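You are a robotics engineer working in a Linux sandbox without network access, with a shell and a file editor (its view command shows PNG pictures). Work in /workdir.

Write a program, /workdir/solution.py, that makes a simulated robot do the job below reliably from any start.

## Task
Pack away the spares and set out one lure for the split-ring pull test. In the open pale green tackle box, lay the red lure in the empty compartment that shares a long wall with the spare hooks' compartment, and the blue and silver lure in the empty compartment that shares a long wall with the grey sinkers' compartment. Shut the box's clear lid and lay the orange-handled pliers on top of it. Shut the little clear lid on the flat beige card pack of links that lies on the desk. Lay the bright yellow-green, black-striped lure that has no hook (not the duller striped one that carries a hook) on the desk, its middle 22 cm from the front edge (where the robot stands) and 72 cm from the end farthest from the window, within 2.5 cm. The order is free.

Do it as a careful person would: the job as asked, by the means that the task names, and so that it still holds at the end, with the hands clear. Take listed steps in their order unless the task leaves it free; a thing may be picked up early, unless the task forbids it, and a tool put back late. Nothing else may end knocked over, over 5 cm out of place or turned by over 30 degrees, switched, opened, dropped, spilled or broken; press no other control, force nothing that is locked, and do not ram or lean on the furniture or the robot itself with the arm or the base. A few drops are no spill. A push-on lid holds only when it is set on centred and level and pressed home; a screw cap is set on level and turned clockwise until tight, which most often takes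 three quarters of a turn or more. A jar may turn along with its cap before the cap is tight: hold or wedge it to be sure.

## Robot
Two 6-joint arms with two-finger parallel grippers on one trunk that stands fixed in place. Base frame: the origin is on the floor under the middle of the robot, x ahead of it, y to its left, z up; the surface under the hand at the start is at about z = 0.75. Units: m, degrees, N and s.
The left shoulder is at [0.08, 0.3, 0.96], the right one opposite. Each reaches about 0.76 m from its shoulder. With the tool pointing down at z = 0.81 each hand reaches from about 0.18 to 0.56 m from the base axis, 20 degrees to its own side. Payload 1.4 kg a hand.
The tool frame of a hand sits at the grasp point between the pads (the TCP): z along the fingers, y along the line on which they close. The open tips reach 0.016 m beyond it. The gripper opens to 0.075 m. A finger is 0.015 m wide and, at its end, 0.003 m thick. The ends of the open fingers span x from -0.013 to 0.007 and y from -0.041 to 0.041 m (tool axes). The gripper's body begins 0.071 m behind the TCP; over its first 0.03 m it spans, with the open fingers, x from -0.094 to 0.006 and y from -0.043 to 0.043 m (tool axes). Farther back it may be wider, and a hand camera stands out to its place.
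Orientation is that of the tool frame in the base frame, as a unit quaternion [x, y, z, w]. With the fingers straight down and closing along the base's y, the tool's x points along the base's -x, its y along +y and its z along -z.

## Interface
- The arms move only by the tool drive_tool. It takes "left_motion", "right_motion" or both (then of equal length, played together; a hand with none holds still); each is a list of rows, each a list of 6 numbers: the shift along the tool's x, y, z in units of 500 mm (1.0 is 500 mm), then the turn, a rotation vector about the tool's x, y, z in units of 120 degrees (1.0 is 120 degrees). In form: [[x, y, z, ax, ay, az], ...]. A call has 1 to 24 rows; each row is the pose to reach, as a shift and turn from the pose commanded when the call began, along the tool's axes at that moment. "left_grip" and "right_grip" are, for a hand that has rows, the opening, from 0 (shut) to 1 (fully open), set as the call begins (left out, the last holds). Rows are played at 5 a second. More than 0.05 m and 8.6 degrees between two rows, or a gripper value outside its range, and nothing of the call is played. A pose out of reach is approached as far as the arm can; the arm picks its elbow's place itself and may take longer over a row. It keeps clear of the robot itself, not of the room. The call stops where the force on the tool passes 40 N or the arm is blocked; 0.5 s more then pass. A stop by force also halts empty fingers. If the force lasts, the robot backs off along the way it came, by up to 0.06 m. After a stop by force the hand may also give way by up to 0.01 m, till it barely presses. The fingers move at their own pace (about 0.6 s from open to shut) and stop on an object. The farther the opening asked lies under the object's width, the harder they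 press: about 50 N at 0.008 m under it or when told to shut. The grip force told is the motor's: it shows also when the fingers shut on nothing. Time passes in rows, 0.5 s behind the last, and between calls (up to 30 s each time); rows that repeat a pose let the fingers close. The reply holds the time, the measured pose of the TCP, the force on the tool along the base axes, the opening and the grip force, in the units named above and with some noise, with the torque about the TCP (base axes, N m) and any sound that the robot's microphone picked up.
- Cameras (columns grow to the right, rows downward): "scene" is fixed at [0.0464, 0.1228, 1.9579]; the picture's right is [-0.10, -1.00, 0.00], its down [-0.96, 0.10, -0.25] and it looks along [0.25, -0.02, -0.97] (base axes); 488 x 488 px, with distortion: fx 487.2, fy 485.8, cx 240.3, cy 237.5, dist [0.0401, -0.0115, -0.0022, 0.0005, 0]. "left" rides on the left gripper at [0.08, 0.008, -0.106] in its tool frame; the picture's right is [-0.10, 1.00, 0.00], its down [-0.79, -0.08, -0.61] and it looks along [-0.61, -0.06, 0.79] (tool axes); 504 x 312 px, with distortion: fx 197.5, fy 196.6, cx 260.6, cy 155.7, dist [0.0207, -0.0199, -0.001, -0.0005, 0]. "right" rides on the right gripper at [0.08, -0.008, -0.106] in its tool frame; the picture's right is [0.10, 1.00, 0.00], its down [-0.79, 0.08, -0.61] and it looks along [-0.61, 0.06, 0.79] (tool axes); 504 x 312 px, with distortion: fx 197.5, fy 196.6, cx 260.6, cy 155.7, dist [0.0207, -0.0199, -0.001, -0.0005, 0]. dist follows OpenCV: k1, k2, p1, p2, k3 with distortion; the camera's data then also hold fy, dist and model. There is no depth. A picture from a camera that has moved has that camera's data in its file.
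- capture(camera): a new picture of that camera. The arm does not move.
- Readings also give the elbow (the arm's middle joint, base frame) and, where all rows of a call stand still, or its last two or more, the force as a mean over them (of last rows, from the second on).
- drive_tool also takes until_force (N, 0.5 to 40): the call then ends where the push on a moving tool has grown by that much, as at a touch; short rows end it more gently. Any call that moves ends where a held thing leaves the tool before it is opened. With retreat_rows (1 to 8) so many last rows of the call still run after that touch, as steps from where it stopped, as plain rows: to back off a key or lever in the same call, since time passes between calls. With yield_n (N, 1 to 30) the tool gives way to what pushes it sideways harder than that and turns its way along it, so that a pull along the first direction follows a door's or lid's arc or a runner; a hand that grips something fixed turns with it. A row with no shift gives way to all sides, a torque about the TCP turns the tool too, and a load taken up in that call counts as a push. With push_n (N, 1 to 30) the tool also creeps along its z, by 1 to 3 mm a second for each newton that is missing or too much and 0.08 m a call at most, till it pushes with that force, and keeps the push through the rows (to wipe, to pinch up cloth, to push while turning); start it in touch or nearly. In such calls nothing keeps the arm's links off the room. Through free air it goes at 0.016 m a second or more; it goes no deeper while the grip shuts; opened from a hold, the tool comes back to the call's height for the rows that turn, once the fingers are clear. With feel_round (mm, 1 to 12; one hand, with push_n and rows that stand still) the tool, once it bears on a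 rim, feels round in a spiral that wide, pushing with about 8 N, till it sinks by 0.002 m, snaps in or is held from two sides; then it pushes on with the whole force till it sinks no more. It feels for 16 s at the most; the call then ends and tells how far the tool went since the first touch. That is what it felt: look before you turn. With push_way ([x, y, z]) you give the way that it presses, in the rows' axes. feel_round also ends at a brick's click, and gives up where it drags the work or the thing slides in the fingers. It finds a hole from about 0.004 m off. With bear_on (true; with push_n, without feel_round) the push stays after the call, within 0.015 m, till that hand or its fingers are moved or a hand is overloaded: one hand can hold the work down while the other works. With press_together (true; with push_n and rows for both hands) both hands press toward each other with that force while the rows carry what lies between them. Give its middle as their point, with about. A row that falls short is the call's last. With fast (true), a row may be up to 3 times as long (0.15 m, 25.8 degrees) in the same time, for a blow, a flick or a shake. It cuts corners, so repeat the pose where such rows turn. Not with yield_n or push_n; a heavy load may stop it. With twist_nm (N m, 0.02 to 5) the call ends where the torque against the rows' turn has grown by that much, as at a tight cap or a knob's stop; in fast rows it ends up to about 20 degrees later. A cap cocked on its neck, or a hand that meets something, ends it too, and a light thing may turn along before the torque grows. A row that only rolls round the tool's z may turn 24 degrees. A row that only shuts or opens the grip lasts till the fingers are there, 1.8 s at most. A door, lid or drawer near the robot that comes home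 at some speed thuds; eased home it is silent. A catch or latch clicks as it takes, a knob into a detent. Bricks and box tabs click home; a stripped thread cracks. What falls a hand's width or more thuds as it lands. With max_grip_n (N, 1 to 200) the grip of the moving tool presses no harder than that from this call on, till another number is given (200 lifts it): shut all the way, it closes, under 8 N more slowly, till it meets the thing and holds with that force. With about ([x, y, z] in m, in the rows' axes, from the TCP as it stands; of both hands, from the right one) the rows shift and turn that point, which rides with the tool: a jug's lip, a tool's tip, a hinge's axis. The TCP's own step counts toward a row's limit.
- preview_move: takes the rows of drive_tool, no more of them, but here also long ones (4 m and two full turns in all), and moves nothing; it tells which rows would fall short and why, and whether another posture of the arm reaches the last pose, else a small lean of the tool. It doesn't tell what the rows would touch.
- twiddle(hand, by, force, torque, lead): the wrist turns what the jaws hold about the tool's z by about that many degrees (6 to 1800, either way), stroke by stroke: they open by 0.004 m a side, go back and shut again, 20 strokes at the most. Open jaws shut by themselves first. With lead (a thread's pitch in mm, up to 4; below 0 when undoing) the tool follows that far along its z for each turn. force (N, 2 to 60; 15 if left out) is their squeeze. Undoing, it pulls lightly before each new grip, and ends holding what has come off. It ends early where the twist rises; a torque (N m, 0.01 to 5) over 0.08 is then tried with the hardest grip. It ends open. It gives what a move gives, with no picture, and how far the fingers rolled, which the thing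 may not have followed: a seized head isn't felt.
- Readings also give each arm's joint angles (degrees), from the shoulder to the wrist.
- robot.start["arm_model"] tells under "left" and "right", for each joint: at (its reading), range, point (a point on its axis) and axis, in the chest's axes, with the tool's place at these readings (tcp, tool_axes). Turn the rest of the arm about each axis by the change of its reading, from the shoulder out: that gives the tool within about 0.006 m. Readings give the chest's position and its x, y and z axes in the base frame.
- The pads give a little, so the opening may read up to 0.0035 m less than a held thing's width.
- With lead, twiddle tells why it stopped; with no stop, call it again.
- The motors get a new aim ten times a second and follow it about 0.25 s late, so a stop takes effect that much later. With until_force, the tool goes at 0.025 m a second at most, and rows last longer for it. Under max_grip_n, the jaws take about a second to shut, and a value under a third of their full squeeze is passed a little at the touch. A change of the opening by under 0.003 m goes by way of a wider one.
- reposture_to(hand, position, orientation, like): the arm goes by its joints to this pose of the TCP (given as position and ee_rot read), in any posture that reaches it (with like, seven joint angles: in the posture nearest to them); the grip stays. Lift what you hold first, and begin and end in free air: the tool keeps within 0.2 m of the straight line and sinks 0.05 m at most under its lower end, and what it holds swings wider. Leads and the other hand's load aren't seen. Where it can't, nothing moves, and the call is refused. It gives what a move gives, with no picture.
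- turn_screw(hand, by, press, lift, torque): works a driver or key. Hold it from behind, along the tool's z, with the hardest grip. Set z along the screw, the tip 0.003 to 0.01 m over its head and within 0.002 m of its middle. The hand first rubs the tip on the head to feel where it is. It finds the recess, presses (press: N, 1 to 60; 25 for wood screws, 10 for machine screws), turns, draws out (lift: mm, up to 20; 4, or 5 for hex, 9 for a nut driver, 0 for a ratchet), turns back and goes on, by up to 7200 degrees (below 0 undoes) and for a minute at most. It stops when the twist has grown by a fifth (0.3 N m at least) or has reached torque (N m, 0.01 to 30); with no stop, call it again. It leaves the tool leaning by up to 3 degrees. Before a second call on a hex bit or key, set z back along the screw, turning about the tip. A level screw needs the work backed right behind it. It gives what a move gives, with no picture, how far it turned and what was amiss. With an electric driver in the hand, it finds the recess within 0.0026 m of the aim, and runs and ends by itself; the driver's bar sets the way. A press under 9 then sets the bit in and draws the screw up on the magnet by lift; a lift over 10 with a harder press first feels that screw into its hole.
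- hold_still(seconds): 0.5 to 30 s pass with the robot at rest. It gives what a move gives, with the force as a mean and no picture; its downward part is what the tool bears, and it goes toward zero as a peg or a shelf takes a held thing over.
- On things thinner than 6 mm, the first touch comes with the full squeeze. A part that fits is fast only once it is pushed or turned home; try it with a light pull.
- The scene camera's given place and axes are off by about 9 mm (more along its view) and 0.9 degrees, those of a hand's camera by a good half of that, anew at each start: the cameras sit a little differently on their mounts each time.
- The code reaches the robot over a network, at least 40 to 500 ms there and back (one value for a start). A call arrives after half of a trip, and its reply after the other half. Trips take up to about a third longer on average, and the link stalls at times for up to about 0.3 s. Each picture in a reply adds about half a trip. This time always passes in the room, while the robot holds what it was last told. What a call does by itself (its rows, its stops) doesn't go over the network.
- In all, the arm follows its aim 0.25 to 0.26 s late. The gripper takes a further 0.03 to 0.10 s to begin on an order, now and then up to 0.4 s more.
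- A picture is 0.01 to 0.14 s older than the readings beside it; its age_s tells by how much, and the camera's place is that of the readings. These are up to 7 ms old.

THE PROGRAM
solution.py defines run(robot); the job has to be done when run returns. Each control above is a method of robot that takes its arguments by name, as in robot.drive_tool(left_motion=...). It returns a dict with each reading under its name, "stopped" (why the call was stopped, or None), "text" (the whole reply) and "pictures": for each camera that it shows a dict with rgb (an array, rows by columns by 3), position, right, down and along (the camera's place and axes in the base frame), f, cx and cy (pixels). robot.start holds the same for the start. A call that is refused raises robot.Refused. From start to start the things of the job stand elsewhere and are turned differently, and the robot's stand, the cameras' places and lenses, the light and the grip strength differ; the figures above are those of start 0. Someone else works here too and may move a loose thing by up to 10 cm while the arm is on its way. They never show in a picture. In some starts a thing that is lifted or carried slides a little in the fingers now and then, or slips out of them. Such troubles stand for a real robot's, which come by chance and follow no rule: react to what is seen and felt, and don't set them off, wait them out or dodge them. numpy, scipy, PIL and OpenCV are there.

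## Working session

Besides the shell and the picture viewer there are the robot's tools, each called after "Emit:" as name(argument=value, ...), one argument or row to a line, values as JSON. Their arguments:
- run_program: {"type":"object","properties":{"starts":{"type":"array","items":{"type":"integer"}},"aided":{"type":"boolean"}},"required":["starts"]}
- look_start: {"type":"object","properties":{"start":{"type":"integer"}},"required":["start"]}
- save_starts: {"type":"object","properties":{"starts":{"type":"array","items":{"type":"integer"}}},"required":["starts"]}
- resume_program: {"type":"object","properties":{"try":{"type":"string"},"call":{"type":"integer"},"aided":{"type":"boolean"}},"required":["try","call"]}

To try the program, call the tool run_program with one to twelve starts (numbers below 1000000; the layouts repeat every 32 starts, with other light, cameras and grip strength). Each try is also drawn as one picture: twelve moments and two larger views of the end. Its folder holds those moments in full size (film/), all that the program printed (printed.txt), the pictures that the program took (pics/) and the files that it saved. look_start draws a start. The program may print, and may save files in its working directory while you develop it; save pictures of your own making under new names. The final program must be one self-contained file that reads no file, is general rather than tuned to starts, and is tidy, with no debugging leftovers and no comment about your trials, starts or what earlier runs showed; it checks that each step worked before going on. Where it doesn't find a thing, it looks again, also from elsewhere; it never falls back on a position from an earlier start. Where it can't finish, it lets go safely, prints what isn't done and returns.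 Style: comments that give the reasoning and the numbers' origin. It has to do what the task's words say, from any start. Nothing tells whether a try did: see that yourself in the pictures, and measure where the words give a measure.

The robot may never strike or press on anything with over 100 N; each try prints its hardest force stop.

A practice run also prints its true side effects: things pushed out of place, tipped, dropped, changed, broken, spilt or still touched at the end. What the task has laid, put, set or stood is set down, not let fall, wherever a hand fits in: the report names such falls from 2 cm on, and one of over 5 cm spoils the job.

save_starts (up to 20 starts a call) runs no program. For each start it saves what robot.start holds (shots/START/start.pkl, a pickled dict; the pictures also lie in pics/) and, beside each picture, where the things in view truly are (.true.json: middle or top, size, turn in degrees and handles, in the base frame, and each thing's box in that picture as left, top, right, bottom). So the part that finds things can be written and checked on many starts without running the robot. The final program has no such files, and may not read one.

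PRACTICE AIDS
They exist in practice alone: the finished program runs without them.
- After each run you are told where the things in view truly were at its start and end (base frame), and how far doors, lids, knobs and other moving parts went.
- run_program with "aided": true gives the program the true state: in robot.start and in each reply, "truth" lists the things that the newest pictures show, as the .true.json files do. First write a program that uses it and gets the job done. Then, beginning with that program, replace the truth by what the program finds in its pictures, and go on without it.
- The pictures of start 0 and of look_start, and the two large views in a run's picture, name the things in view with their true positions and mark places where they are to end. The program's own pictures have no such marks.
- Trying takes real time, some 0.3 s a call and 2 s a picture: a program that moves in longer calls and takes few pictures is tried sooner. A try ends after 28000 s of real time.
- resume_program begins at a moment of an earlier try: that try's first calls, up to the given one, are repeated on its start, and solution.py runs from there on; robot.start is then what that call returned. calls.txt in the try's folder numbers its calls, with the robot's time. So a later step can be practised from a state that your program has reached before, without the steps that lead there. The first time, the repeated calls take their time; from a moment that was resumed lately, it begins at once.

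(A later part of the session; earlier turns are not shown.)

```bash
cd /workdir && cat brief.sh && cat dev_head.py && ./brief.sh runs/012_start12 | grep -v glide | head -120
```

```text
#!/bin/bash
# brief.sh dir [from-pattern] : compact log
awk '{ $1=""; print }' $1/log.txt | grep -vE "travel|look (left|right) True|glance|plan_look|jaws .* \{\}|best_grasp 0" | sed -e 's/ -truth/ T/; s/yellow-green lure/lime/; s/blue and silver lure/blue/; s/red lure/red/' | cut -c1-${W:-135}
import pickle as _pk, time as _tm, traceback as _tb, builtins as _bi
_LOG=open('log.txt','w'); _T0=_tm.time(); TRUTH={}; _SPY=[None]
np.set_printoptions(linewidth=200,suppress=True,precision=4)
def log(*a):
    s=_SPY[0]
    _bi.print('%4.0f c%-3d t%-4.0f'%(_tm.time()-_T0,s.n if s else 0,s.t if s else 0),*a,file=_LOG,flush=True)
def print(*a): _bi.print(*a); log('PRINT',*a)
def mm(v): return '('+' '.join('%.1f'%(1000*x) for x in v)+')'
def dg(v): return '('+' '.join('%.1f'%(x/DEG) for x in np.atleast_1d(v))+')'
class Spy:
    def __init__(s,robot): s.r=robot; s.start=robot.start; s.Refused=robot.Refused; s.n=0; s.t=0; s.note(robot.start)
    def note(s,r):
        for t in r.get('truth') or []: TRUTH[t['name']]=t
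    def __getattr__(s,name):
        def f(**k):
            r=getattr(s.r,name)(**k); s.n+=1; s.note(r); s.last=r; s.t=r.get('time',s.t)
            known=('time','left_','right_','chest','left joints','right joints')
            extra=[l for l in r['text'].split('\n') if not l.startswith(known) and l!='taken']
            if extra: log('   call',name,extra)
            return r
        return f
def record(robot,view,**k):
    pic=next(iter(robot.last['pictures'].values()))
    with open('rec.pkl','ab') as f: _pk.dump(dict(call=robot.n,pic=pic,p=view.p,R=view.R,clear=np.packbits(view.clear),truth=robot.last.get('truth'),**k),f)
def after(cls,name,say):
    old=getattr(cls,name)
    def new(*a,**k):
        r=old(*a,**k)
        try: say(r,*a,**k)
        except Exception as e: log('logfail',name,repr(e))
        return r
    setattr(cls,name,new)
def before(cls,name,say):
    old=getattr(cls,name)
    def new(*a,**k):
        try: say(*a,**k)
        except Exception as e: log('logfail',name,repr(e))
        return old(*a,**k)
    setattr(cls,name,new)
NAMES={RED:'red lure',BLUE:'blue lure',LIME:'lime lure',PLIERS:'pliers'}
def vs(th):
    if th is None: return 'None'
    t=TRUTH.get(NAMES[th.kind]); s='%s %s'%(mm(th.middle()),dg(th.yaw))
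    return s+(' -truth %s %s'%(mm(th.middle()-t['centre']),dg(wrapped(th.yaw-t['yaw']*DEG))) if t else '')
_upd=Calibration.update
def _update(self,miss,slopes,noise):
    self.dev_miss=miss; _upd(self,miss,slopes,noise)
Calibration.update=_update
def _look(v,self):
    m=getattr(self.calibration,'dev_miss',np.zeros(6))
    log('look',self.side,v.fitted,*((mm(m[:3]),dg(m[3:])) if v.fitted else ()),'at',mm(self.pose[0]))
    record(self.robot,v,side=self.side,pose=self.pose,q=self.readings,opening=self.opening,read_pose=self.read_pose,hold=self.hold and (self.hold.kind.name,self.hold.centre,self.hold.axes),mount=self.calibration.mounted(self.side,*v.mount))
after(Arm,'look',_look)
after(Desk,'glance',lambda v,self:(log('glance'),record(self.robot,v,side='scene')))
after(Desk,'spot',lambda r,self,view,kind:log('  spot',kind.name,vs(r),r and '%.2f'%PATTERNS[kind][r.spread].score(view,r.centre[None],r.axes[None])[0],r and r.spread and dg(r.spread) or ''))
def _box(r,self,view):
    t=TRUTH.get('tackle box')
    log('  box',r and (mm(r.centre),dg(r.yaw),dg(r.lid.angle),'%.2f'%BOX_PATTERN.score(view,r.centre[None],r.axes[None])[0]),*(('-truth',mm((r.centre-t['centre'])[:2]),dg(wrapped(r.yaw-t['yaw']*DEG)),TRUTH.get('tackle box lid',{}).get('now')) if r and t else ()))
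after(Desk,'track_box',_box)
def _pack(r,self,view):
    t=TRUTH.get('small link pack')
    log('  pack',r and (mm(r.centre),dg(r.yaw),'%.2f'%PACK_PATTERN.score(view,r.centre[None],r.axes[None])[0]),*(('-truth',mm((r.centre-t['centre'])[:2]),dg(wrapped(r.yaw-t['yaw']*DEG-np.pi))) if r and t else ()))
after(Desk,'track_pack',_pack)
after(Desk,'inspect_box',lambda r,self:log('held',self.held_in))
after(Desk,'find_edges',lambda r,self:log('edges',self.front,self.end,'goal',mm(self.point_at(0.22,0.72)),TRUTH.get('desk front',{}).get('top')))
after(Desk,'calibrate',lambda r,self:log('calibrated scene',mm(self.calibration.x[:3]),dg(self.calibration.x[3:6])))
before(Job,'attempt',lambda self,step:log('=====',step.__name__))
before(Job,'recover',lambda self:log('== recover'))
before(Job,'set_aside',lambda self,arm:log('== set aside'))
after(Job,'best_grasp',lambda r,self,thing,site:log('  best_grasp %.2f'%r[0],r[1] and (r[1].side,mm(r[2][:1]),'%.1f'%r[2][1],dg(np.array(r[2][2:4])),mm(r[2][4:]))))
after(Job,'plan_move',lambda r,self,thing,site:log('plan_move',thing.kind.name,r[0].side,r[2] and ('stop',mm(r[2].centre),dg(r[2].yaw))))
after(Job,'take',lambda r,self,arm,kind,grasp:log('take',r,'opening %.1f'%(1000*arm.opening),arm.hold and mm(arm.hold.centre)))
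before(Job,'let_go',lambda self,arm:log('let_go opening %.1f'%(1000*arm.opening),mm(arm.pose[0]),self.robot.last.get(arm.side+'_force')))
def _jaws(r,self,o,**k): log('  jaws %.1f -> %.1f'%(1000*o,1000*self.opening),k,self.robot.last.get(self.side+'_grip_force'))
after(Arm,'set_jaws',_jaws)
def _glide(r,self,p,R,speed=0.08,trim=np.zeros(6),**k):
    m=self.miss(p,R); log('  glide',self.side,mm(p),'miss',mm(m[:3]),dg(m[3:]),'F',self.robot.last.get(self.side+'_force'),'o %.1f'%(1000*self.opening))
after(Arm,'glide',_glide)
def _travel(r,self,posture,blocks,margin=0.025):
    p,R=self.chain.forward(posture)[:2]; m=self.miss(p,R); log('  travel',self.side,mm(p),'miss',mm(m[:3]),dg(m[3:]),'o %.1f'%(1000*self.opening))
after(Arm,'travel',_travel)
def wrap(name,say):
    old=globals()[name]
    def new(*a,**k):
        r=old(*a,**k); say(r,*a,**k); return r
    globals()[name]=new
wrap('plan_laying',lambda r,*a:log('  plan_laying %.2f'%r[0],'%.1f'%r[1][0],dg(r[1][1:4]),mm(r[1][4:6]),'%.1f'%r[1][6]))
wrap('plan_push',lambda r,*a:log('  plan_push %.2f'%r[0]))
wrap('plan_look',lambda r,*a:log('  plan_look %.2f'%r[0]))
wrap('contents',lambda r,v,b,s:None)
after(Job,'swing',lambda r,self,track,owner,end,overlap:log('swung',r[0].side,mm(r[1].p[-1]),'miss',mm(r[0].miss(r[1].p[-1],r[1].R[-1])[:3])))
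_run=run
def run(robot):
    _SPY[0]=Spy(robot)
    try: _run(_SPY[0])
    except Exception: log(_tb.format_exc()); raise
    log('END cpu %.0f'%_tm.process_time())
 c0 t0 ===== get_bearings
 c23 t62 calibrated scene (-10.7 -5.2 10.9) (0.1 -0.1 -1.4)
 c24 t62 pack ('(403.0 338.9 750.0)', '(88.4)', '0.83') T (3.0 -11.1) (-1.6)
 c24 t62 spot red (318.3 105.1 755.5) (13.5) T (-1.7 -5.9 -0.5) (-3.5) 0.83
 c24 t62 spot blue (327.7 -308.8 755.5) (211.6) T (-11.3 -4.8 -0.5) (-1.4) 0.93
 c24 t62 spot lime (359.8 214.7 756.5) (265.9) T (2.8 -11.3 0.5) (-4.1) 0.92
 c24 t62 spot pliers (478.6 164.7 758.0) (95.3) T (-8.4 -12.3 0.0) (-1.7) 0.63
 c26 t74 box ('(393.4 -65.4 750.0)', '(13.4)', '(94.5)', '0.78') T (-6.6 -8.4) (-1.6) 95.0
 c26 t74 held {(-1, -1): 'hooks', (1, -1): 'sinkers', (-1, 1): 'nothing', (1, 1): 'nothing'}
 c26 t74 edges (array([ 0.2393, -0.35 , 0.75 ]), array([ 0.9997, -0.023 , 0. ])) (array([ 0.2493, -0.5005, 0.75 ]), array([0.0297, 0.99
 c26 t74 ===== pack_red_lure
 c26 t74 plan_move red left None
 c29 t90 spot red (317.8 104.6 755.5) (14.4) T (-2.2 -6.4 -0.5) (-2.6) 0.92
 c31 t93 spot red (317.2 104.8 755.5) (13.8) T (-2.8 -6.2 -0.5) (-3.2) 0.91
 c34 t101 jaws 0.0 -> 27.0 {'max_grip_n': 7} 10.8
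 c35 t102 jaws 0.0 -> 27.1 {'max_grip_n': 25} 21.5
 c36 t105 take True opening 27.1 (-1.1 -0.0 13.7)
 c36 t105 plan_laying 0.99 0.5 (-6.4 8.3 13.4) (2.9 6.1) 0.4
 c38 t113 box ('(391.4 -66.3 750.0)', '(13.5)', '(94.5)', '0.84') T (-8.6 -9.3) (-1.5) 95.0
 c41 t120 let_go opening 27.1 (328.5 -43.3 777.1) [-1.4, 1.3, 2.3]
 c44 t124 spot red (334.2 -35.2 758.5) (3.9) T (-6.8 -8.2 -0.5) (-2.1) 0.80
 c44 t124 ===== pack_blue_lure
 c44 t124 plan_move blue right None
 c48 t143 spot blue (327.0 -309.7 755.5) (211.9) T (-12.0 -5.7 -0.5) (-1.1) 0.97
 c50 t147 spot blue (326.9 -309.3 755.5) (211.7) T (-12.1 -5.3 -0.5) (-1.3) 0.96
 c53 t153 jaws 0.0 -> 28.5 {'max_grip_n': 7} 7.4
 c54 t155 jaws 0.0 -> 27.7 {'max_grip_n': 25} 23.3
 c55 t157 take True opening 27.7 (-0.1 -0.0 11.2)
 c55 t157 plan_laying 1.07 0.3 (-5.9 11.3 13.9) (2.5 7.3) 0.1
 c57 t162 box ('(392.4 -67.4 750.0)', '(14.7)', '(94.5)', '0.77') T (-7.6 -9.4) (-0.3) 95.5
 c60 t169 let_go opening 27.7 (438.3 -14.9 775.3) [1.3, -0.6, 1.9]
 c63 t173 spot blue (431.9 -17.9 758.5) (-170.2) T (-5.1 -11.9 -0.5) (-3.2) 0.93
 c63 t173 ===== shut_box
 c65 t180 pack ('(404.7 337.9 750.0)', '(88.1)', '0.83') T (4.7 -12.1) (-1.9)
 c65 t180 box ('(394.7 -65.4 750.0)', '(13.2)', '(95.0)', '0.86') T (-6.3 -8.4) (-1.8) 95.3
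 c65 t180 spot red (336.9 -32.5 758.5) (3.2) T (-5.1 -5.5 -0.5) (-2.8) 0.83
 c65 t180 spot blue (432.3 -16.8 758.5) (-170.0) T (-4.7 -10.8 -0.5) (-3.0) 0.91
 c65 t180 spot lime (360.8 214.0 756.5) (266.1) T (3.8 -12.0 0.5) (-3.9) 0.92
 c65 t180 spot pliers (479.1 162.6 758.0) (94.8) T (-7.9 -14.4 0.0) (-2.2) 0.62
 c66 t180 pack ('(404.7 337.9 750.0)', '(88.1)', '0.83') T (4.7 -12.1) (-1.9)
 c66 t180 box ('(394.7 -65.3 750.0)', '(13.1)', '(95.0)', '0.86') T (-6.3 -8.3) (-1.9) 95.3
 c66 t180 spot red (336.9 -32.5 758.5) (3.2) T (-5.1 -5.5 -0.5) (-2.8) 0.84
 c66 t180 spot blue (432.3 -16.8 758.5) (-170.0) T (-4.7 -10.8 -0.5) (-3.0) 0.91
 c66 t180 spot lime (360.8 214.0 756.5) (266.1) T (3.8 -12.0 0.5) (-3.9) 0.92
 c66 t180 spot pliers (479.3 162.6 758.0) (94.9) T (-7.7 -14.4 0.0) (-2.1) 0.62
 c66 t180 box ('(394.7 -65.3 750.0)', '(13.1)', '(95.0)', '0.86') T (-6.3 -8.3) (-1.9) 95.3
 c66 t180 plan_push 0.02
 c66 t180 plan_push 0.09
 c69 t214 box ('(394.9 -65.7 750.0)', '(12.6)', '(95.0)', '0.85') T (-6.1 -8.7) (-2.4) 95.3
 c71 t224 swung right (406.2 -118.0 805.0) miss (3.1 -2.0 -4.8)
 c72 t226 call drive_tool ['heard: thud']
 c75 t232 pack ('(405.6 338.9 750.0)', '(88.2)', '0.83') T (5.6 -11.1) (-1.8)
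 c75 t232 box ('(395.6 -64.9 750.0)', '(13.1)', '(0.0)', '0.79') T (-5.4 -7.9) (-1.9) -0.0
 c75 t232 spot lime (361.6 214.8 756.5) (265.8) T (4.6 -11.2 0.5) (-4.2) 0.92
 c75 t232 spot pliers (480.0 163.4 758.0) (94.9) T (-7.0 -13.6 0.0) (-2.1) 0.62
 c75 t232 box ('(395.7 -64.8 750.0)', '(13.1)', '(0.0)', '0.79') T (-5.3 -7.8) (-1.9) -0.0
 c78 t248 box ('(394.5 -63.6 750.0)', '(13.4)', '(0.0)', '0.78') T (-6.5 -6.6) (-1.6) -0.0
 c78 t248 ===== lay_pliers
 c78 t248 plan_move pliers left None
 c82 t264 spot pliers (481.1 166.9 758.0) (95.0) T (-5.9 -10.1 0.0) (-2.0) 0.82
 c84 t268 spot pliers (481.1 166.0 758.0) (95.0) T (-5.9 -11.0 0.0) (-2.0) 0.80
 c87 t276 jaws 0.0 -> 49.1 {'max_grip_n': 7} 9.1
 c88 t277 jaws 0.0 -> 48.3 {'max_grip_n': 50} 44.0
 c89 t279 take True opening 48.3 (0.6 -0.0 9.0)
 c89 t279 plan_laying 0.01 -0.3 (9.0 -1.2 -0.1) (-0.3 0.3) 1.0
 c91 t286 box ('(386.5 -66.3 750.0)', '(12.0)', '(0.0)', '0.65') T (-14.5 -9.3) (-3.0) -0.0
 c91 t286 plan_laying 0.01 -0.5 (9.6 -1.1 0.1) (0.2 0.2) 0.3
 c93 t290 box ('(378.7 -69.7 750.0)', '(12.7)', '(0.0)', '0.71') T (-22.3 -12.7) (-2.3) -0.0
 c93 t290 plan_laying 0.01 -0.8 (8.0 -1.1 0.0) (0.9 -0.1) 0.7
 c95 t295 box ('(366.9 -72.6 750.0)', '(13.9)', '(0.0)', '0.74') T (-34.1 -15.6) (-1.1) -0.0
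 c95 t295 PRINT Trouble: the box does not stay put.
 c95 t295 == recover
 c95 t295 == set aside
 c95 t295 plan_laying 2.49 -0.3 (10.0 -1.2 22.0) (-1.3 -5.0) 0.6
 c95 t295 plan_laying 2.49 -0.3 (10.0 -1.2 22.0) (-1.3 -5.0) 0.6
 c100 t311 let_go opening 48.3 (437.3 -201.5 778.4) [-5.6, 7.6, 1.3]
 c103 t315 spot pliers (437.1 -208.8 758.0) (8.8) T (-7.9 -3.8 0.0) (-2.2) 0.81
 c106 t326 pack ('(407.6 339.5 750.0)', '(88.1)', '0.83') T (7.6 -10.5) (-1.9)
 c106 t326 box ('(397.7 -65.5 750.0)', '(13.0)', '(0.0)', '0.78') T (-3.3 -8.5) (-2.0) -0.0
 c106 t326 spot lime (363.3 215.1 756.5) (265.4) T (6.3 -10.9 0.5) (-4.6) 0.91
 c106 t326 spot pliers (437.3 -207.6 758.0) (9.3) T (-7.7 -2.6 0.0) (-1.7) 0.79
 c106 t326 plan_move pliers right None
 c108 t335 spot pliers (438.7 -208.8 758.0) (9.4) T (-6.3 -3.8 0.0) (-1.6) 0.70
 c110 t344 spot pliers (437.0 -210.3 758.0) (9.9) T (-8.0 -5.3 0.0) (-1.1) 0.58
 c113 t358 jaws 0.0 -> 48.6 {'max_grip_n': 7} 7.5
 c114 t359 jaws 0.0 -> 48.0 {'max_grip_n': 50} 42.2
 c115 t361 take True opening 48.0 (-0.6 0.0 7.6)
 c115 t361 plan_laying 0.00 0.7 (-0.2 1.4 -0.1) (0.1 0.3) 0.8
 c117 t367 box ('(405.3 -63.6 750.0)', '(12.7)', '(0.0)', '0.49') T (4.3 -6.6) (-2.3) -0.0
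 c120 t373 let_go opening 48.0 (407.8 -63.0 807.6) [1.2, 0.3, 0.5]
 c123 t377 spot pliers (408.8 -62.8 798.0) (12.3) T (1.8 -1.8 1.0) (0.3) 0.39
 c123 t377 ===== shut_pack
 c126 t391 pack ('(405.3 337.7 750.0)', '(88.4)', '0.94') T (5.3 -12.3) (-1.6)
 c126 t391 plan_push 0.00
 c129 t398 pack ('(405.7 338.4 750.0)', '(88.8)', '0.83') T (5.7 -11.6) (-1.2)
 c130 t403 swung left (452.3 333.9 778.2) miss (-0.2 -0.1 -1.4)
 c131 t404 call drive_tool ['heard: thud']
 c132 t407 ===== set_out_lure
 c132 t407 plan_move lime left None
 c135 t416 spot lime (361.0 217.6 756.5) (267.2) T (4.0 -8.4 0.5) (-2.8) 0.95
 c137 t418 spot lime (360.9 218.2 756.5) (267.7) T (3.9 -7.8 0.5) (-2.3) 0.95
 c140 t426 jaws 0.0 -> 23.1 {'max_grip_n': 7} 6.8
 c141 t427 jaws 0.0 -> 22.7 {'max_grip_n': 25} 20.6
 c142 t429 take True opening 22.6 (-0.2 0.0 9.6)
 c142 t429 plan_laying 0.00 -0.1 (0.4 0.1 -0.0) (-0.0 -0.0) 0.7
 c148 t444 let_go opening 22.6 (473.1 212.4 766.2) [-1.1, -0.1, 2.6]
 c151 t448 spot lime (473.5 214.2 756.5) (84.6) T (0.5 -13.8 0.5) (-3.4) 0.80
 c151 t448 ===== check_again
 c153 t453 pack ('(413.7 342.0 750.0)', '(85.2)', '0.81') T (4.7 -11.0) (-1.8)
 c153 t453 box ('(397.3 -62.6 750.0)', '(13.1)', '(0.0)', '0.71') T (-2.7 -7.6) (-1.9) -0.0
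 c153 t453 spot lime (472.7 215.1 756.5) (85.4) T (-0.3 -12.9 0.5) (-2.6) 0.92
 c153 t453 spot pliers (401.0 -61.6 798.0) (10.7) T (-6.0 -0.6 1.0) (-1.3) 0.56
 c153 t453 END cpu 169
```

View /workdir/runs/012_start12/film.png

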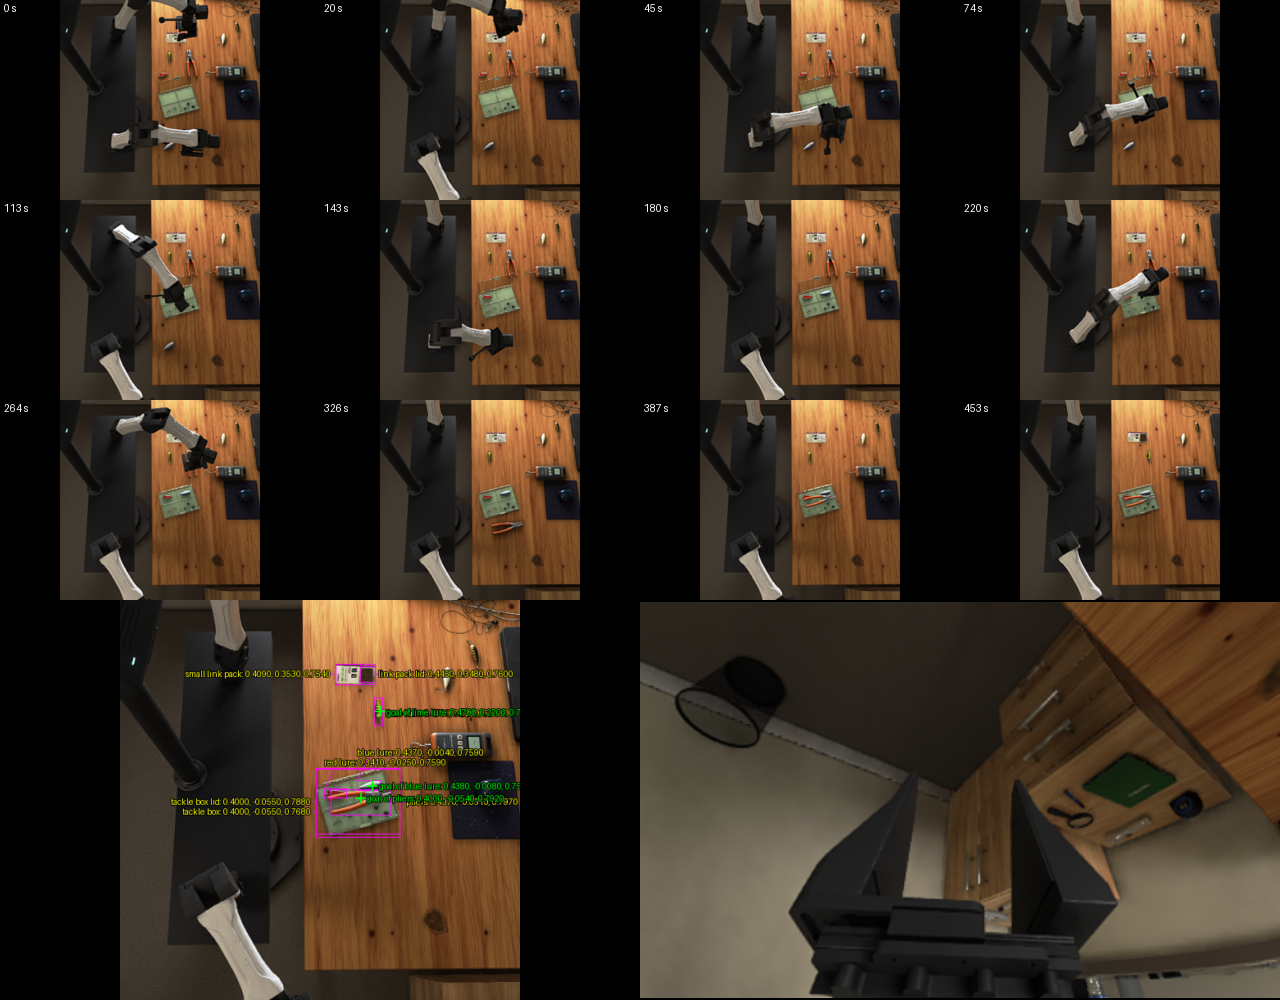

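```bash
cd /workdir && cat ov.py | head -40; python ov.py runs/012_start12 box 91 93 95 117; cat src/40_finding.py
```

```text
# usage: ov.py rundir what calls...   overlays of fits
exec(open('ld.py').read())
d=sys.argv[1]; what=sys.argv[2]; calls=[int(a) for a in sys.argv[3:]]
ims=[]
def poly(im,v,pts,c): cv2.polylines(im,[np.int32(v.project(pts))],True,c,1,cv2.LINE_AA)
for e in recs(d):
    if e['call'] not in calls: continue
    v=view_of(e); im=v.rgb.copy(); im=np.uint8(np.clip(im*1.3,0,255)); im[v.clear==0]//=2
    col=green; ctr=None
    if what=='box':
        b=find_box(v)
        if b:
            poly(im,v,b.at(*rectangle((-0.0975,0.0975),(-0.0675,0.0675)).T,0.003),(255,0,255)); poly(im,v,b.at(*rectangle((-0.1,0.1),(-0.07,0.07)).T,0.036),(0,255,255)); ctr=b.centre
            print(e['call'],b.centre,b.yaw/DEG,BOX_PATTERN.score(v,b.centre[None],b.axes[None]))
    else:
        k={'red':RED,'blue':BLUE,'lime':LIME,'pliers':PLIERS}[what]; col=k.colour
        t=find_thing(v,k,0.75)
        if t:
            poly(im,v,t.at(*k.outline().T),(255,0,255)); ctr=t.middle(); print(e["call"],t.middle(),t.yaw/DEG,t.spread/DEG,PATTERNS[k][t.spread].score(v,t.centre[None],t.axes[None]))
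    m=np.uint8(255*np.dstack([v.paint(col),0.7*v.paint(foreign),v.paint(col)*0+0.3*(v.clear==0)]))
    if e['side']=='scene':
        u,w=np.int32(v.project(ctr if ctr is not None else np.array([0.45,0,0.75]))); sl=np.s_[max(w-104,0):max(w-104,0)+208,max(u-168,0):max(u-168,0)+336]; im,m=im[sl],m[sl]
    ims.append(np.hstack([cv2.resize(x,(756,468),interpolation=cv2.INTER_AREA) for x in (im,m)]))
cv2.imwrite('v/a.png',np.vstack(ims)[...,::-1])
91 [ 0.408 -0.062  0.75 ] 12.277741756108922 [0.61]
93 [ 0.38 -0.07  0.75] 12.832477729736292 [0.694]
95 [ 0.367 -0.073  0.75 ] 193.89265370106045 [0.742]
# ---------------------------------------------------------------------------------------------
# Finding the things in a picture
# ---------------------------------------------------------------------------------------------

def band(outline, low, high, step, z=0.0):
    """Grid points from low to high inside an outline's edge (below 0: outside it). The grid is set
    askew, so that the points along a straight edge lie at all distances from it."""
    count = np.ceil((np.linalg.norm(outline, axis=1).max() - min(low, 0)) / step)
    grid = np.stack(np.meshgrid(*[step * (np.arange(-count, count) + 0.5)] * 2), -1).reshape(-1, 2)
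    in_mm = np.float32(1000 * outline)
    return np.array([(x, y, z) for x, y in grid @ turn(2, 0.4)[:2, :2]
                     if low <= cv2.pointPolygonTest(in_mm, (1000 * x, 1000 * y), True) / 1000 < high])


def rectangle(x, y):
    return np.array([(x[0], y[0]), (x[1], y[0]), (x[1], y[1]), (x[0], y[1])])


def surest(fits, count):
    return sorted(fits, key=lambda fit: -fit[0])[:count]


class Pattern:
    """How a thing looks: groups (colour, weight, points in its frame). A weight is above 0 where
    the thing has that colour and below 0 where it has not, so that a perfect match scores 1.
    With a signature, an eighth of the first group's points must show that colour too. The things
    score 0.6 to 0.95; least is what the desk's clutter does not reach."""

    def __init__(self, *groups, signature=None, least=0.5):
        self.groups = [(colour, weight, np.float32(np.c_[points, np.ones(len(points))].T))
                       for colour, weight, points in groups]
        self.signature, self.least = signature, least

    def score(self, view, centres, axes, thinning=1):
        """The scores of a stack of poses. Points out of sight have no say, up to 40 % of them."""
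        cameras = np.float32(view.K @ view.R.T @ np.dstack([axes, centres - view.p]))

        def share(colour, points):
            u, v, depth = np.moveaxis(cameras @ points[:, ::thinning], 1, 0)
            depth = np.maximum(depth, 1e-3)
            has, seen = (cv2.remap(view.paint(c), u / depth, v / depth, cv2.INTER_LINEAR).mean(1)
                         for c in (colour, anything))
            return has / np.maximum(seen, 0.6)

        total = sum(weight * share(colour, points) for colour, weight, points in self.groups)
        if self.signature:
            total = total * ramp(share(self.signature, self.groups[0][2]), 0.0, 0.125)
        return total

    def fit(self, view, near, reach, swing, thinning=1):
        """The best pose on near's level, within reach and swing of it: (score, Placed)."""
        def cost(changes):
            poses = near.centre + changes * [1, 1, 0], turn(2, near.yaw + changes[:, 2])
            # The small first term decides where the picture leaves the pose open.
            return 0.005 * np.sum((changes / limit) ** 2, 1) - self.score(view, *poses, thinning)

        limit = np.array([reach, reach, swing])
        best, least = search(cost, -limit, limit, 80, 7, [np.zeros(3)])
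        return -least, Placed(near.centre + best * [1, 1, 0], near.yaw + best[2])

    def find(self, view, spots, reach, last=None):
        """The best pose near any of the spots, turned any way, or None. A part of a thing may fit
        in more than one way, so the pose near the last known one has a head start."""
        rough = [self.fit(view, Placed(spot, yaw), reach, 50 * DEG, 3)
                 for spot in spots for yaw in np.arange(4) * 90 * DEG]
        fits = [self.fit(view, pose, reach / 4, 10 * DEG) for _, pose in surest(rough, 3)]
        score, pose = surest(fits + [(self.least, None)], 1)[0]
        if last is not None:
            # Glare may take a score down to 0.4, which will do where the thing lay before.
            own, near = self.fit(view, last, 0.008, 4 * DEG)
            if own > (0.35 if pose is None else score - 0.05):
                return near
        return pose


def lure_pattern(kind):
    # Blur widens a lure by up to 4 mm a side in the scene picture. With weights that keep falling
    # outwards, the centred pose still scores best.
    spans = ((0, 1), 1), ((-0.003, 0), -0.08), ((-0.006, -0.003), -0.32), ((-0.009, -0.006), -0.6)
    return Pattern(*((foreign, weight, band(kind.outline(), *span, 0.002)) for span, weight in spans),
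                   signature=kind.colour, least=0.6)


def pliers_pattern(spread):
    def spread_out(points):
        """Each half turns about the pivot; its handle and its jaw lie on opposite sides."""
        levers = points - [PLIERS_PIVOT, 0, 0]
        return points - levers + apply(turn(2, spread / 2 * np.sign(levers[:, 0] * levers[:, 1])), levers)

    # The outline less the gap between the handles, which are 13 mm thick. The line where their
    # orange gives way to steel, at x = 11 mm, tells best where the pliers lie lengthwise.
    gap = np.array([(-92, 13), (-55, 15), (-20, 13), (10, 9), (26, 1)]) / 1000
    shape = np.vstack([PLIERS.outline(), gap * [1, -1], gap[::-1]])
    inside, outside = band(shape, 0, 1, 0.003), band(shape, -0.008, 0, 0.004)
    before, after = (inside[np.abs(inside[:, 0] - x) < 0.008] for x in (0.003, 0.019))
    groups = (foreign, 0.75, inside), (foreign, -0.75, outside), (orange, 0.125, before), (steel, 0.125, after)
    return Pattern(*((colour, weight, spread_out(points)) for colour, weight, points in groups), signature=orange)


def box_pattern():
    # The clear walls hardly show; the opaque floor, 195 by 135 mm, does.
    floor, z = rectangle((-0.0975, 0.0975), (-0.0675, 0.0675)), TackleBox.FLOOR
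    return Pattern((green, 0.3, band(floor, 0, 1, 0.015, z)), (green, 0.7, band(floor, 0, 0.008, 0.003, z)),
                   (green, -0.25, band(floor, -0.004, 0, 0.003, z)),
                   (green, -0.45, band(floor, -0.009, -0.004, 0.003, z)))


def pack_pattern():
    # The stripe along one long edge tells which end is which.
    card, stripe, both = (rectangle(x, (-0.059, 0.059)) for x in ((-0.032, 0.026), (0.026, 0.032), (-0.032, 0.032)))
    return Pattern((purple, 0.35, band(stripe, 0, 1, 0.003)), (pale, 0.65, band(card, 0, 0.006, 0.003)),
                   (pale, -0.65, band(both, -0.006, 0, 0.003)), signature=purple)


# For each kind, its pattern by the spread of its joint. A push or a fall may open the pliers.
PATTERNS = {kind: {0.0: lure_pattern(kind)} for kind in (RED, BLUE, LIME)}
PATTERNS[PLIERS] = {spread: pliers_pattern(spread) for spread in np.arange(0, 43, 6) * DEG}
BOX_PATTERN, PACK_PATTERN = box_pattern(), pack_pattern()


def spots(view, colour, level, size, least):
    """Up to three places in the arms' reach where patches of this size are richest in a colour.
    Seen flatter than 35 degrees, tall clutter would be taken for things on the desk."""
    sheet = Sheet((0.46, 0.0, level), (0.52, 1.2), 0.002)
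    away = sheet.everywhere() - view.p
    steep = np.hypot(away[..., 0], away[..., 1]) * np.tan(35 * DEG) < -away[..., 2]
    share = blur(view.flatten(sheet, view.paint(colour)), size / 2 / sheet.cell) * steep
    found = []
    while len(found) < 3 and share.max() > least:
        row, column = np.unravel_index(share.argmax(), share.shape)
        found.append(sheet.points([row, column]))
        cv2.circle(share, (int(column), int(row)), int(min(4 * size, 0.08) / sheet.cell), 0, -1)
    return found


def find_thing(view, kind, surface, last=None):
    places = spots(view, kind.colour, surface + kind.thickness / 2, 0.03 if kind is PLIERS else 0.008, 0.08)
    fits = [(0.0, None)]
    for spread, pattern in PATTERNS[kind].items():
        pose = pattern.find(view, places, kind.length / 3, last)
        if pose is not None:
            score = pattern.score(view, pose.centre[None], pose.axes[None])[0]
            fits.append((score, Thing(kind, pose.centre, pose.yaw, spread)))
            if spread == 0 and score > 0.72:  # with a spread of 6 degrees it would be 0.65 at most
                break
    return surest(fits, 1)[0][1]


def find_pack(view, last=None):
    pose = PACK_PATTERN.find(view, spots(view, purple, DESK_Z, 0.04, 0.02), 0.05, last)
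    return pose and LinkPack(pose.centre, pose.yaw, LinkPack.OPEN if last is None else last.lid.angle)


def find_box(view, last=None):
    """The pose of the box's floor, which looks the same either way round."""
    return BOX_PATTERN.find(view, spots(view, green, DESK_Z, 0.08, 0.4), 0.04, last)


def lid_angle(view, box):
    """The angle at which the green catch shows with nothing green beside it, or None. In front of
    the box's floor it cannot be told. Under 45 degrees the lid does not stay up, so that is shut."""
    angles = np.arange(0, TackleBox.LID_STOP + DEG / 2, DEG)
    section = [(0.144, -0.012), (0.144, -0.008), (0.144, -0.004), (0.144, 0.0), (0.147, 0.0)]

    def share(image, asides):
        aside, radius, above = np.array([(a, *point) for a in asides for point in section]).T
        return view.sample(image, box.lid.point(angles[:, None], radius, aside, above)).mean(1)

    other = view.paint(anything) - view.paint(green)
    score = (share(view.paint(green), np.linspace(-0.01, 0.01, 5)) - 1
             + np.minimum(share(other, [-0.028, -0.022]), share(other, [0.022, 0.028])))
    behind = box.local(view.on_level(view.project(box.catch(angles)), DESK_Z))
    score[np.all(np.abs(behind[:, :2]) < TackleBox.SIZE[:2] / 2 - 0.003, 1)] = 0
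    if score.max() < 0.6:
        return None
    best = angles[score.argmax()]
    return 0.0 if best < 45 * DEG else angles[(score > score.max() - 0.05) & (np.abs(angles - best) < 6 * DEG)].mean()


def contents(view, box, signs):
    """What a compartment holds: "sinkers", "hooks" or "nothing"; None if it is not in view. Three
    sinkers darken some 300 square millimetres of the floor with blots wider than 6 mm, two hooks
    some 150 with thinner lines, and shadows 20 at most."""
    sheet = Sheet(box.compartment(signs), TackleBox.COMPARTMENT - 0.008, 0.001, box.yaw)
    seen = view.flatten(sheet, view.paint(anything))
    if seen.mean() < 0.85:
        return None
    grey = view.flatten(sheet, view.grey)
    thin, any_width = (cv2.morphologyEx(grey, cv2.MORPH_BLACKHAT, disc(radius)) * seen for radius in (3, 10))
    if ramp(any_width - thin, 0.2, 0.4).sum() > 110:
        return "sinkers"
    return "hooks" if ramp(thin, 0.1, 0.3).sum() > 60 else "nothing"


def find_edge(view, start, along, inward, length, reach):
    """A straight edge of the desk, as wood beside something darker, within reach of the line that
    leaves start along along: (a point on it, the way into the desk) or None."""
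    steps = np.linspace(0, length, 60)[:, None]

    def lines(choices):
        shift, slant = np.transpose(choices)
        return start + shift[:, None] * inward, apply(turn(2, slant), along), apply(turn(2, slant), inward)

    def cost(choices):
        point, way, into = (part[:, None] for part in lines(choices))
        contrasts = []
        for depth in (0.002, 0.005, 0.012):
            inner, outer = (point + steps * way + side * depth * into for side in (1, -1))
            step = ramp(view.sample(view.grey, inner) - view.sample(view.grey, outer), 0.0, 0.7)
            contrasts.append(step * view.sample(view.paint(wooden), inner) * view.sample(view.paint(anything), outer))
        return -np.mean(contrasts, (0, 2))

    parallel = np.outer(np.arange(-reach, reach, 0.003), [1, 0])
    best, least = search(cost, [-reach, -4 * DEG], [reach, 4 * DEG], 150, 10, [parallel])
    point, _, into = lines([best])
    return (point[0], into[0]) if least < -0.45 else None  # the grain's streaks reach -0.3
```

View /workdir/v/a.png

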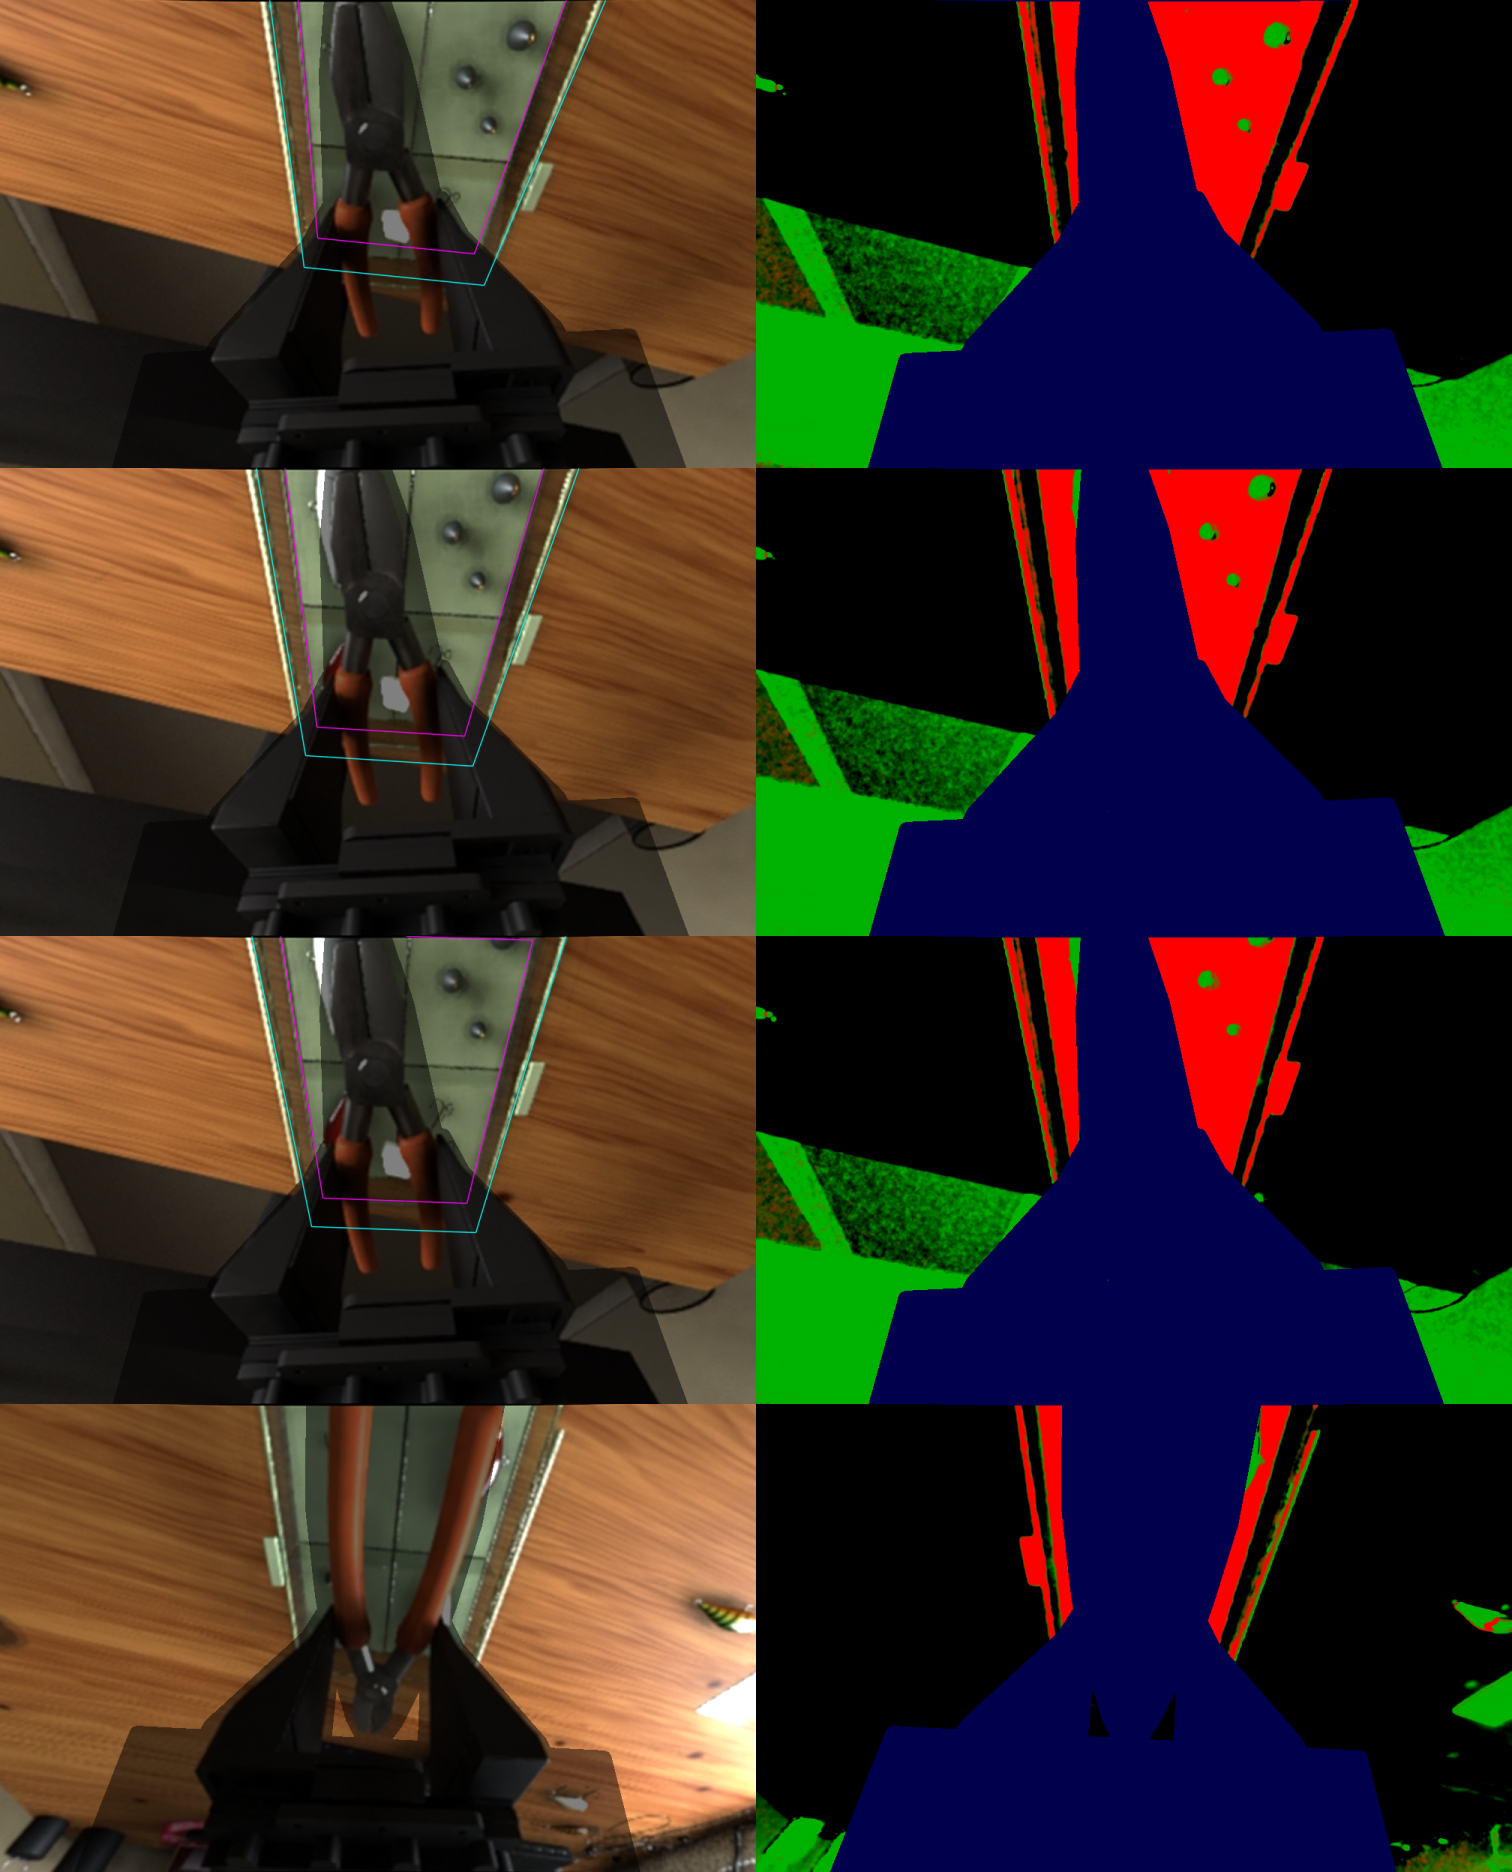

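```bash
cd /workdir && ./brief.sh runs/012_start4 | grep -v glide | sed -n '/lay_pliers/,/shut_pack/p'; cat ld.py ed.py; for s in 34 9 10 11; do grep -E "PRINT|END" runs/012_start$s/log.txt; done
```

```text
 c78 t224 ===== lay_pliers
 c78 t224 best_grasp 1.15 ('right', '(75.0)', '-0.6', '(30.0 -6.0)', '(0.0)')
 c78 t224 plan_move pliers right None
 c81 t238 spot pliers (545.9 72.5 758.0) (255.0) T (4.9 -0.5 0.0) (0.0) 0.70
 c83 t245 spot pliers (546.1 73.7 758.0) (255.0) T (5.1 0.7 0.0) (0.0) 0.71
 c86 t253 jaws 0.0 -> 48.6 {'max_grip_n': 7} 6.5
 c87 t254 jaws 0.0 -> 47.4 {'max_grip_n': 50} 48.4
 c88 t257 take True opening 47.4 (1.2 -0.0 15.0)
 c88 t257 plan_laying 0.29 -0.5 (-0.1 29.8 0.0) (-0.0 -0.3) 0.3
 c90 t263 box ('(411.9 -172.7 750.0)', '(254.5)', '(0.0)', '0.64') T (-5.1 0.3) (-0.5) -0.0
 c93 t270 let_go opening 47.4 (409.1 -181.7 812.9) [0.1, -0.3, 0.6]
 c96 t273 spot pliers (410.1 -176.4 798.0) (-105.4) T (3.1 -4.4 1.0) (-0.4) 0.58
 c96 t273 ===== shut_pack
import glob
for _f in sorted(glob.glob('/workdir/src/*.py')): exec(compile(open(_f).read(),_f,'exec'))
import pickle,time,sys,os,json
np.set_printoptions(linewidth=200,suppress=True,precision=3)
def load(s): return pickle.load(open(f'/workdir/shots/{s}/start.pkl','rb'))
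def truth(s):
    T={}
    for c in ['scene','left','right']:
        for t in json.load(open(f'/workdir/shots/{s}/pics/000_{c}.true.json'))['things']: T[t['name']]=t
    return T
def chains(st): return {s:Chain(st['arm_model'][s],np.array(st['chest position'])) for s in('left','right')}
NAMES={'red lure':RED,'blue lure':BLUE,'lime lure':LIME,'pliers':PLIERS}
def true_thing(T,name):
    k=NAMES[name]; t=T[name]; a=np.radians(t['yaw'])
    return Thing(k,np.array(t['centre'])-k.middle*np.array([np.cos(a),np.sin(a),0]),a)
def true_box(T):
    t=T['tackle box']; a=np.radians(t['yaw']); c=np.array(t['centre']); c[2]=0.75
    return TackleBox(c+turn(2,a)@[0,0.001,0],a,np.radians(T['tackle box lid']['now']))
def true_pack(T):
    t=T['small link pack']; c=np.array(t['centre']); c[2]=0.75
    return LinkPack(c,np.radians(t['yaw']+180),np.radians(T.get('link pack lid',{'now':100})['now']))
def recs(d):
    out=[]
    with open(d+'/rec.pkl','rb') as f:
        while True:
            try: out.append(pickle.load(f))
            except EOFError: return out
def view_of(e):
    v=View(e['pic']); v.p,v.R=e['p'],e['R']; v.clear=np.unpackbits(e['clear']).reshape(v.clear.shape); v.read_colours(); return v
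def sub(path,old,new,count=1):
    p='/workdir/src/'+path; s=open(p).read()
    assert s.count(old)>=1,('missing',old[:60]); assert count==0 or s.count(old)==count,('count',s.count(old),old[:60])
    open(p,'w').write(s.replace(old,new))
def between(path,a,b,new):
    p='/workdir/src/'+path; s=open(p).read(); i=s.index(a); j=s.index(b,i+1) if b else len(s)
    open(p,'w').write(s[:i]+new+s[j:])
 835 c128 t390  END cpu 129
 829 c124 t375  END cpu 143
 831 c121 t395  END cpu 129
 861 c124 t400  END cpu 141
```

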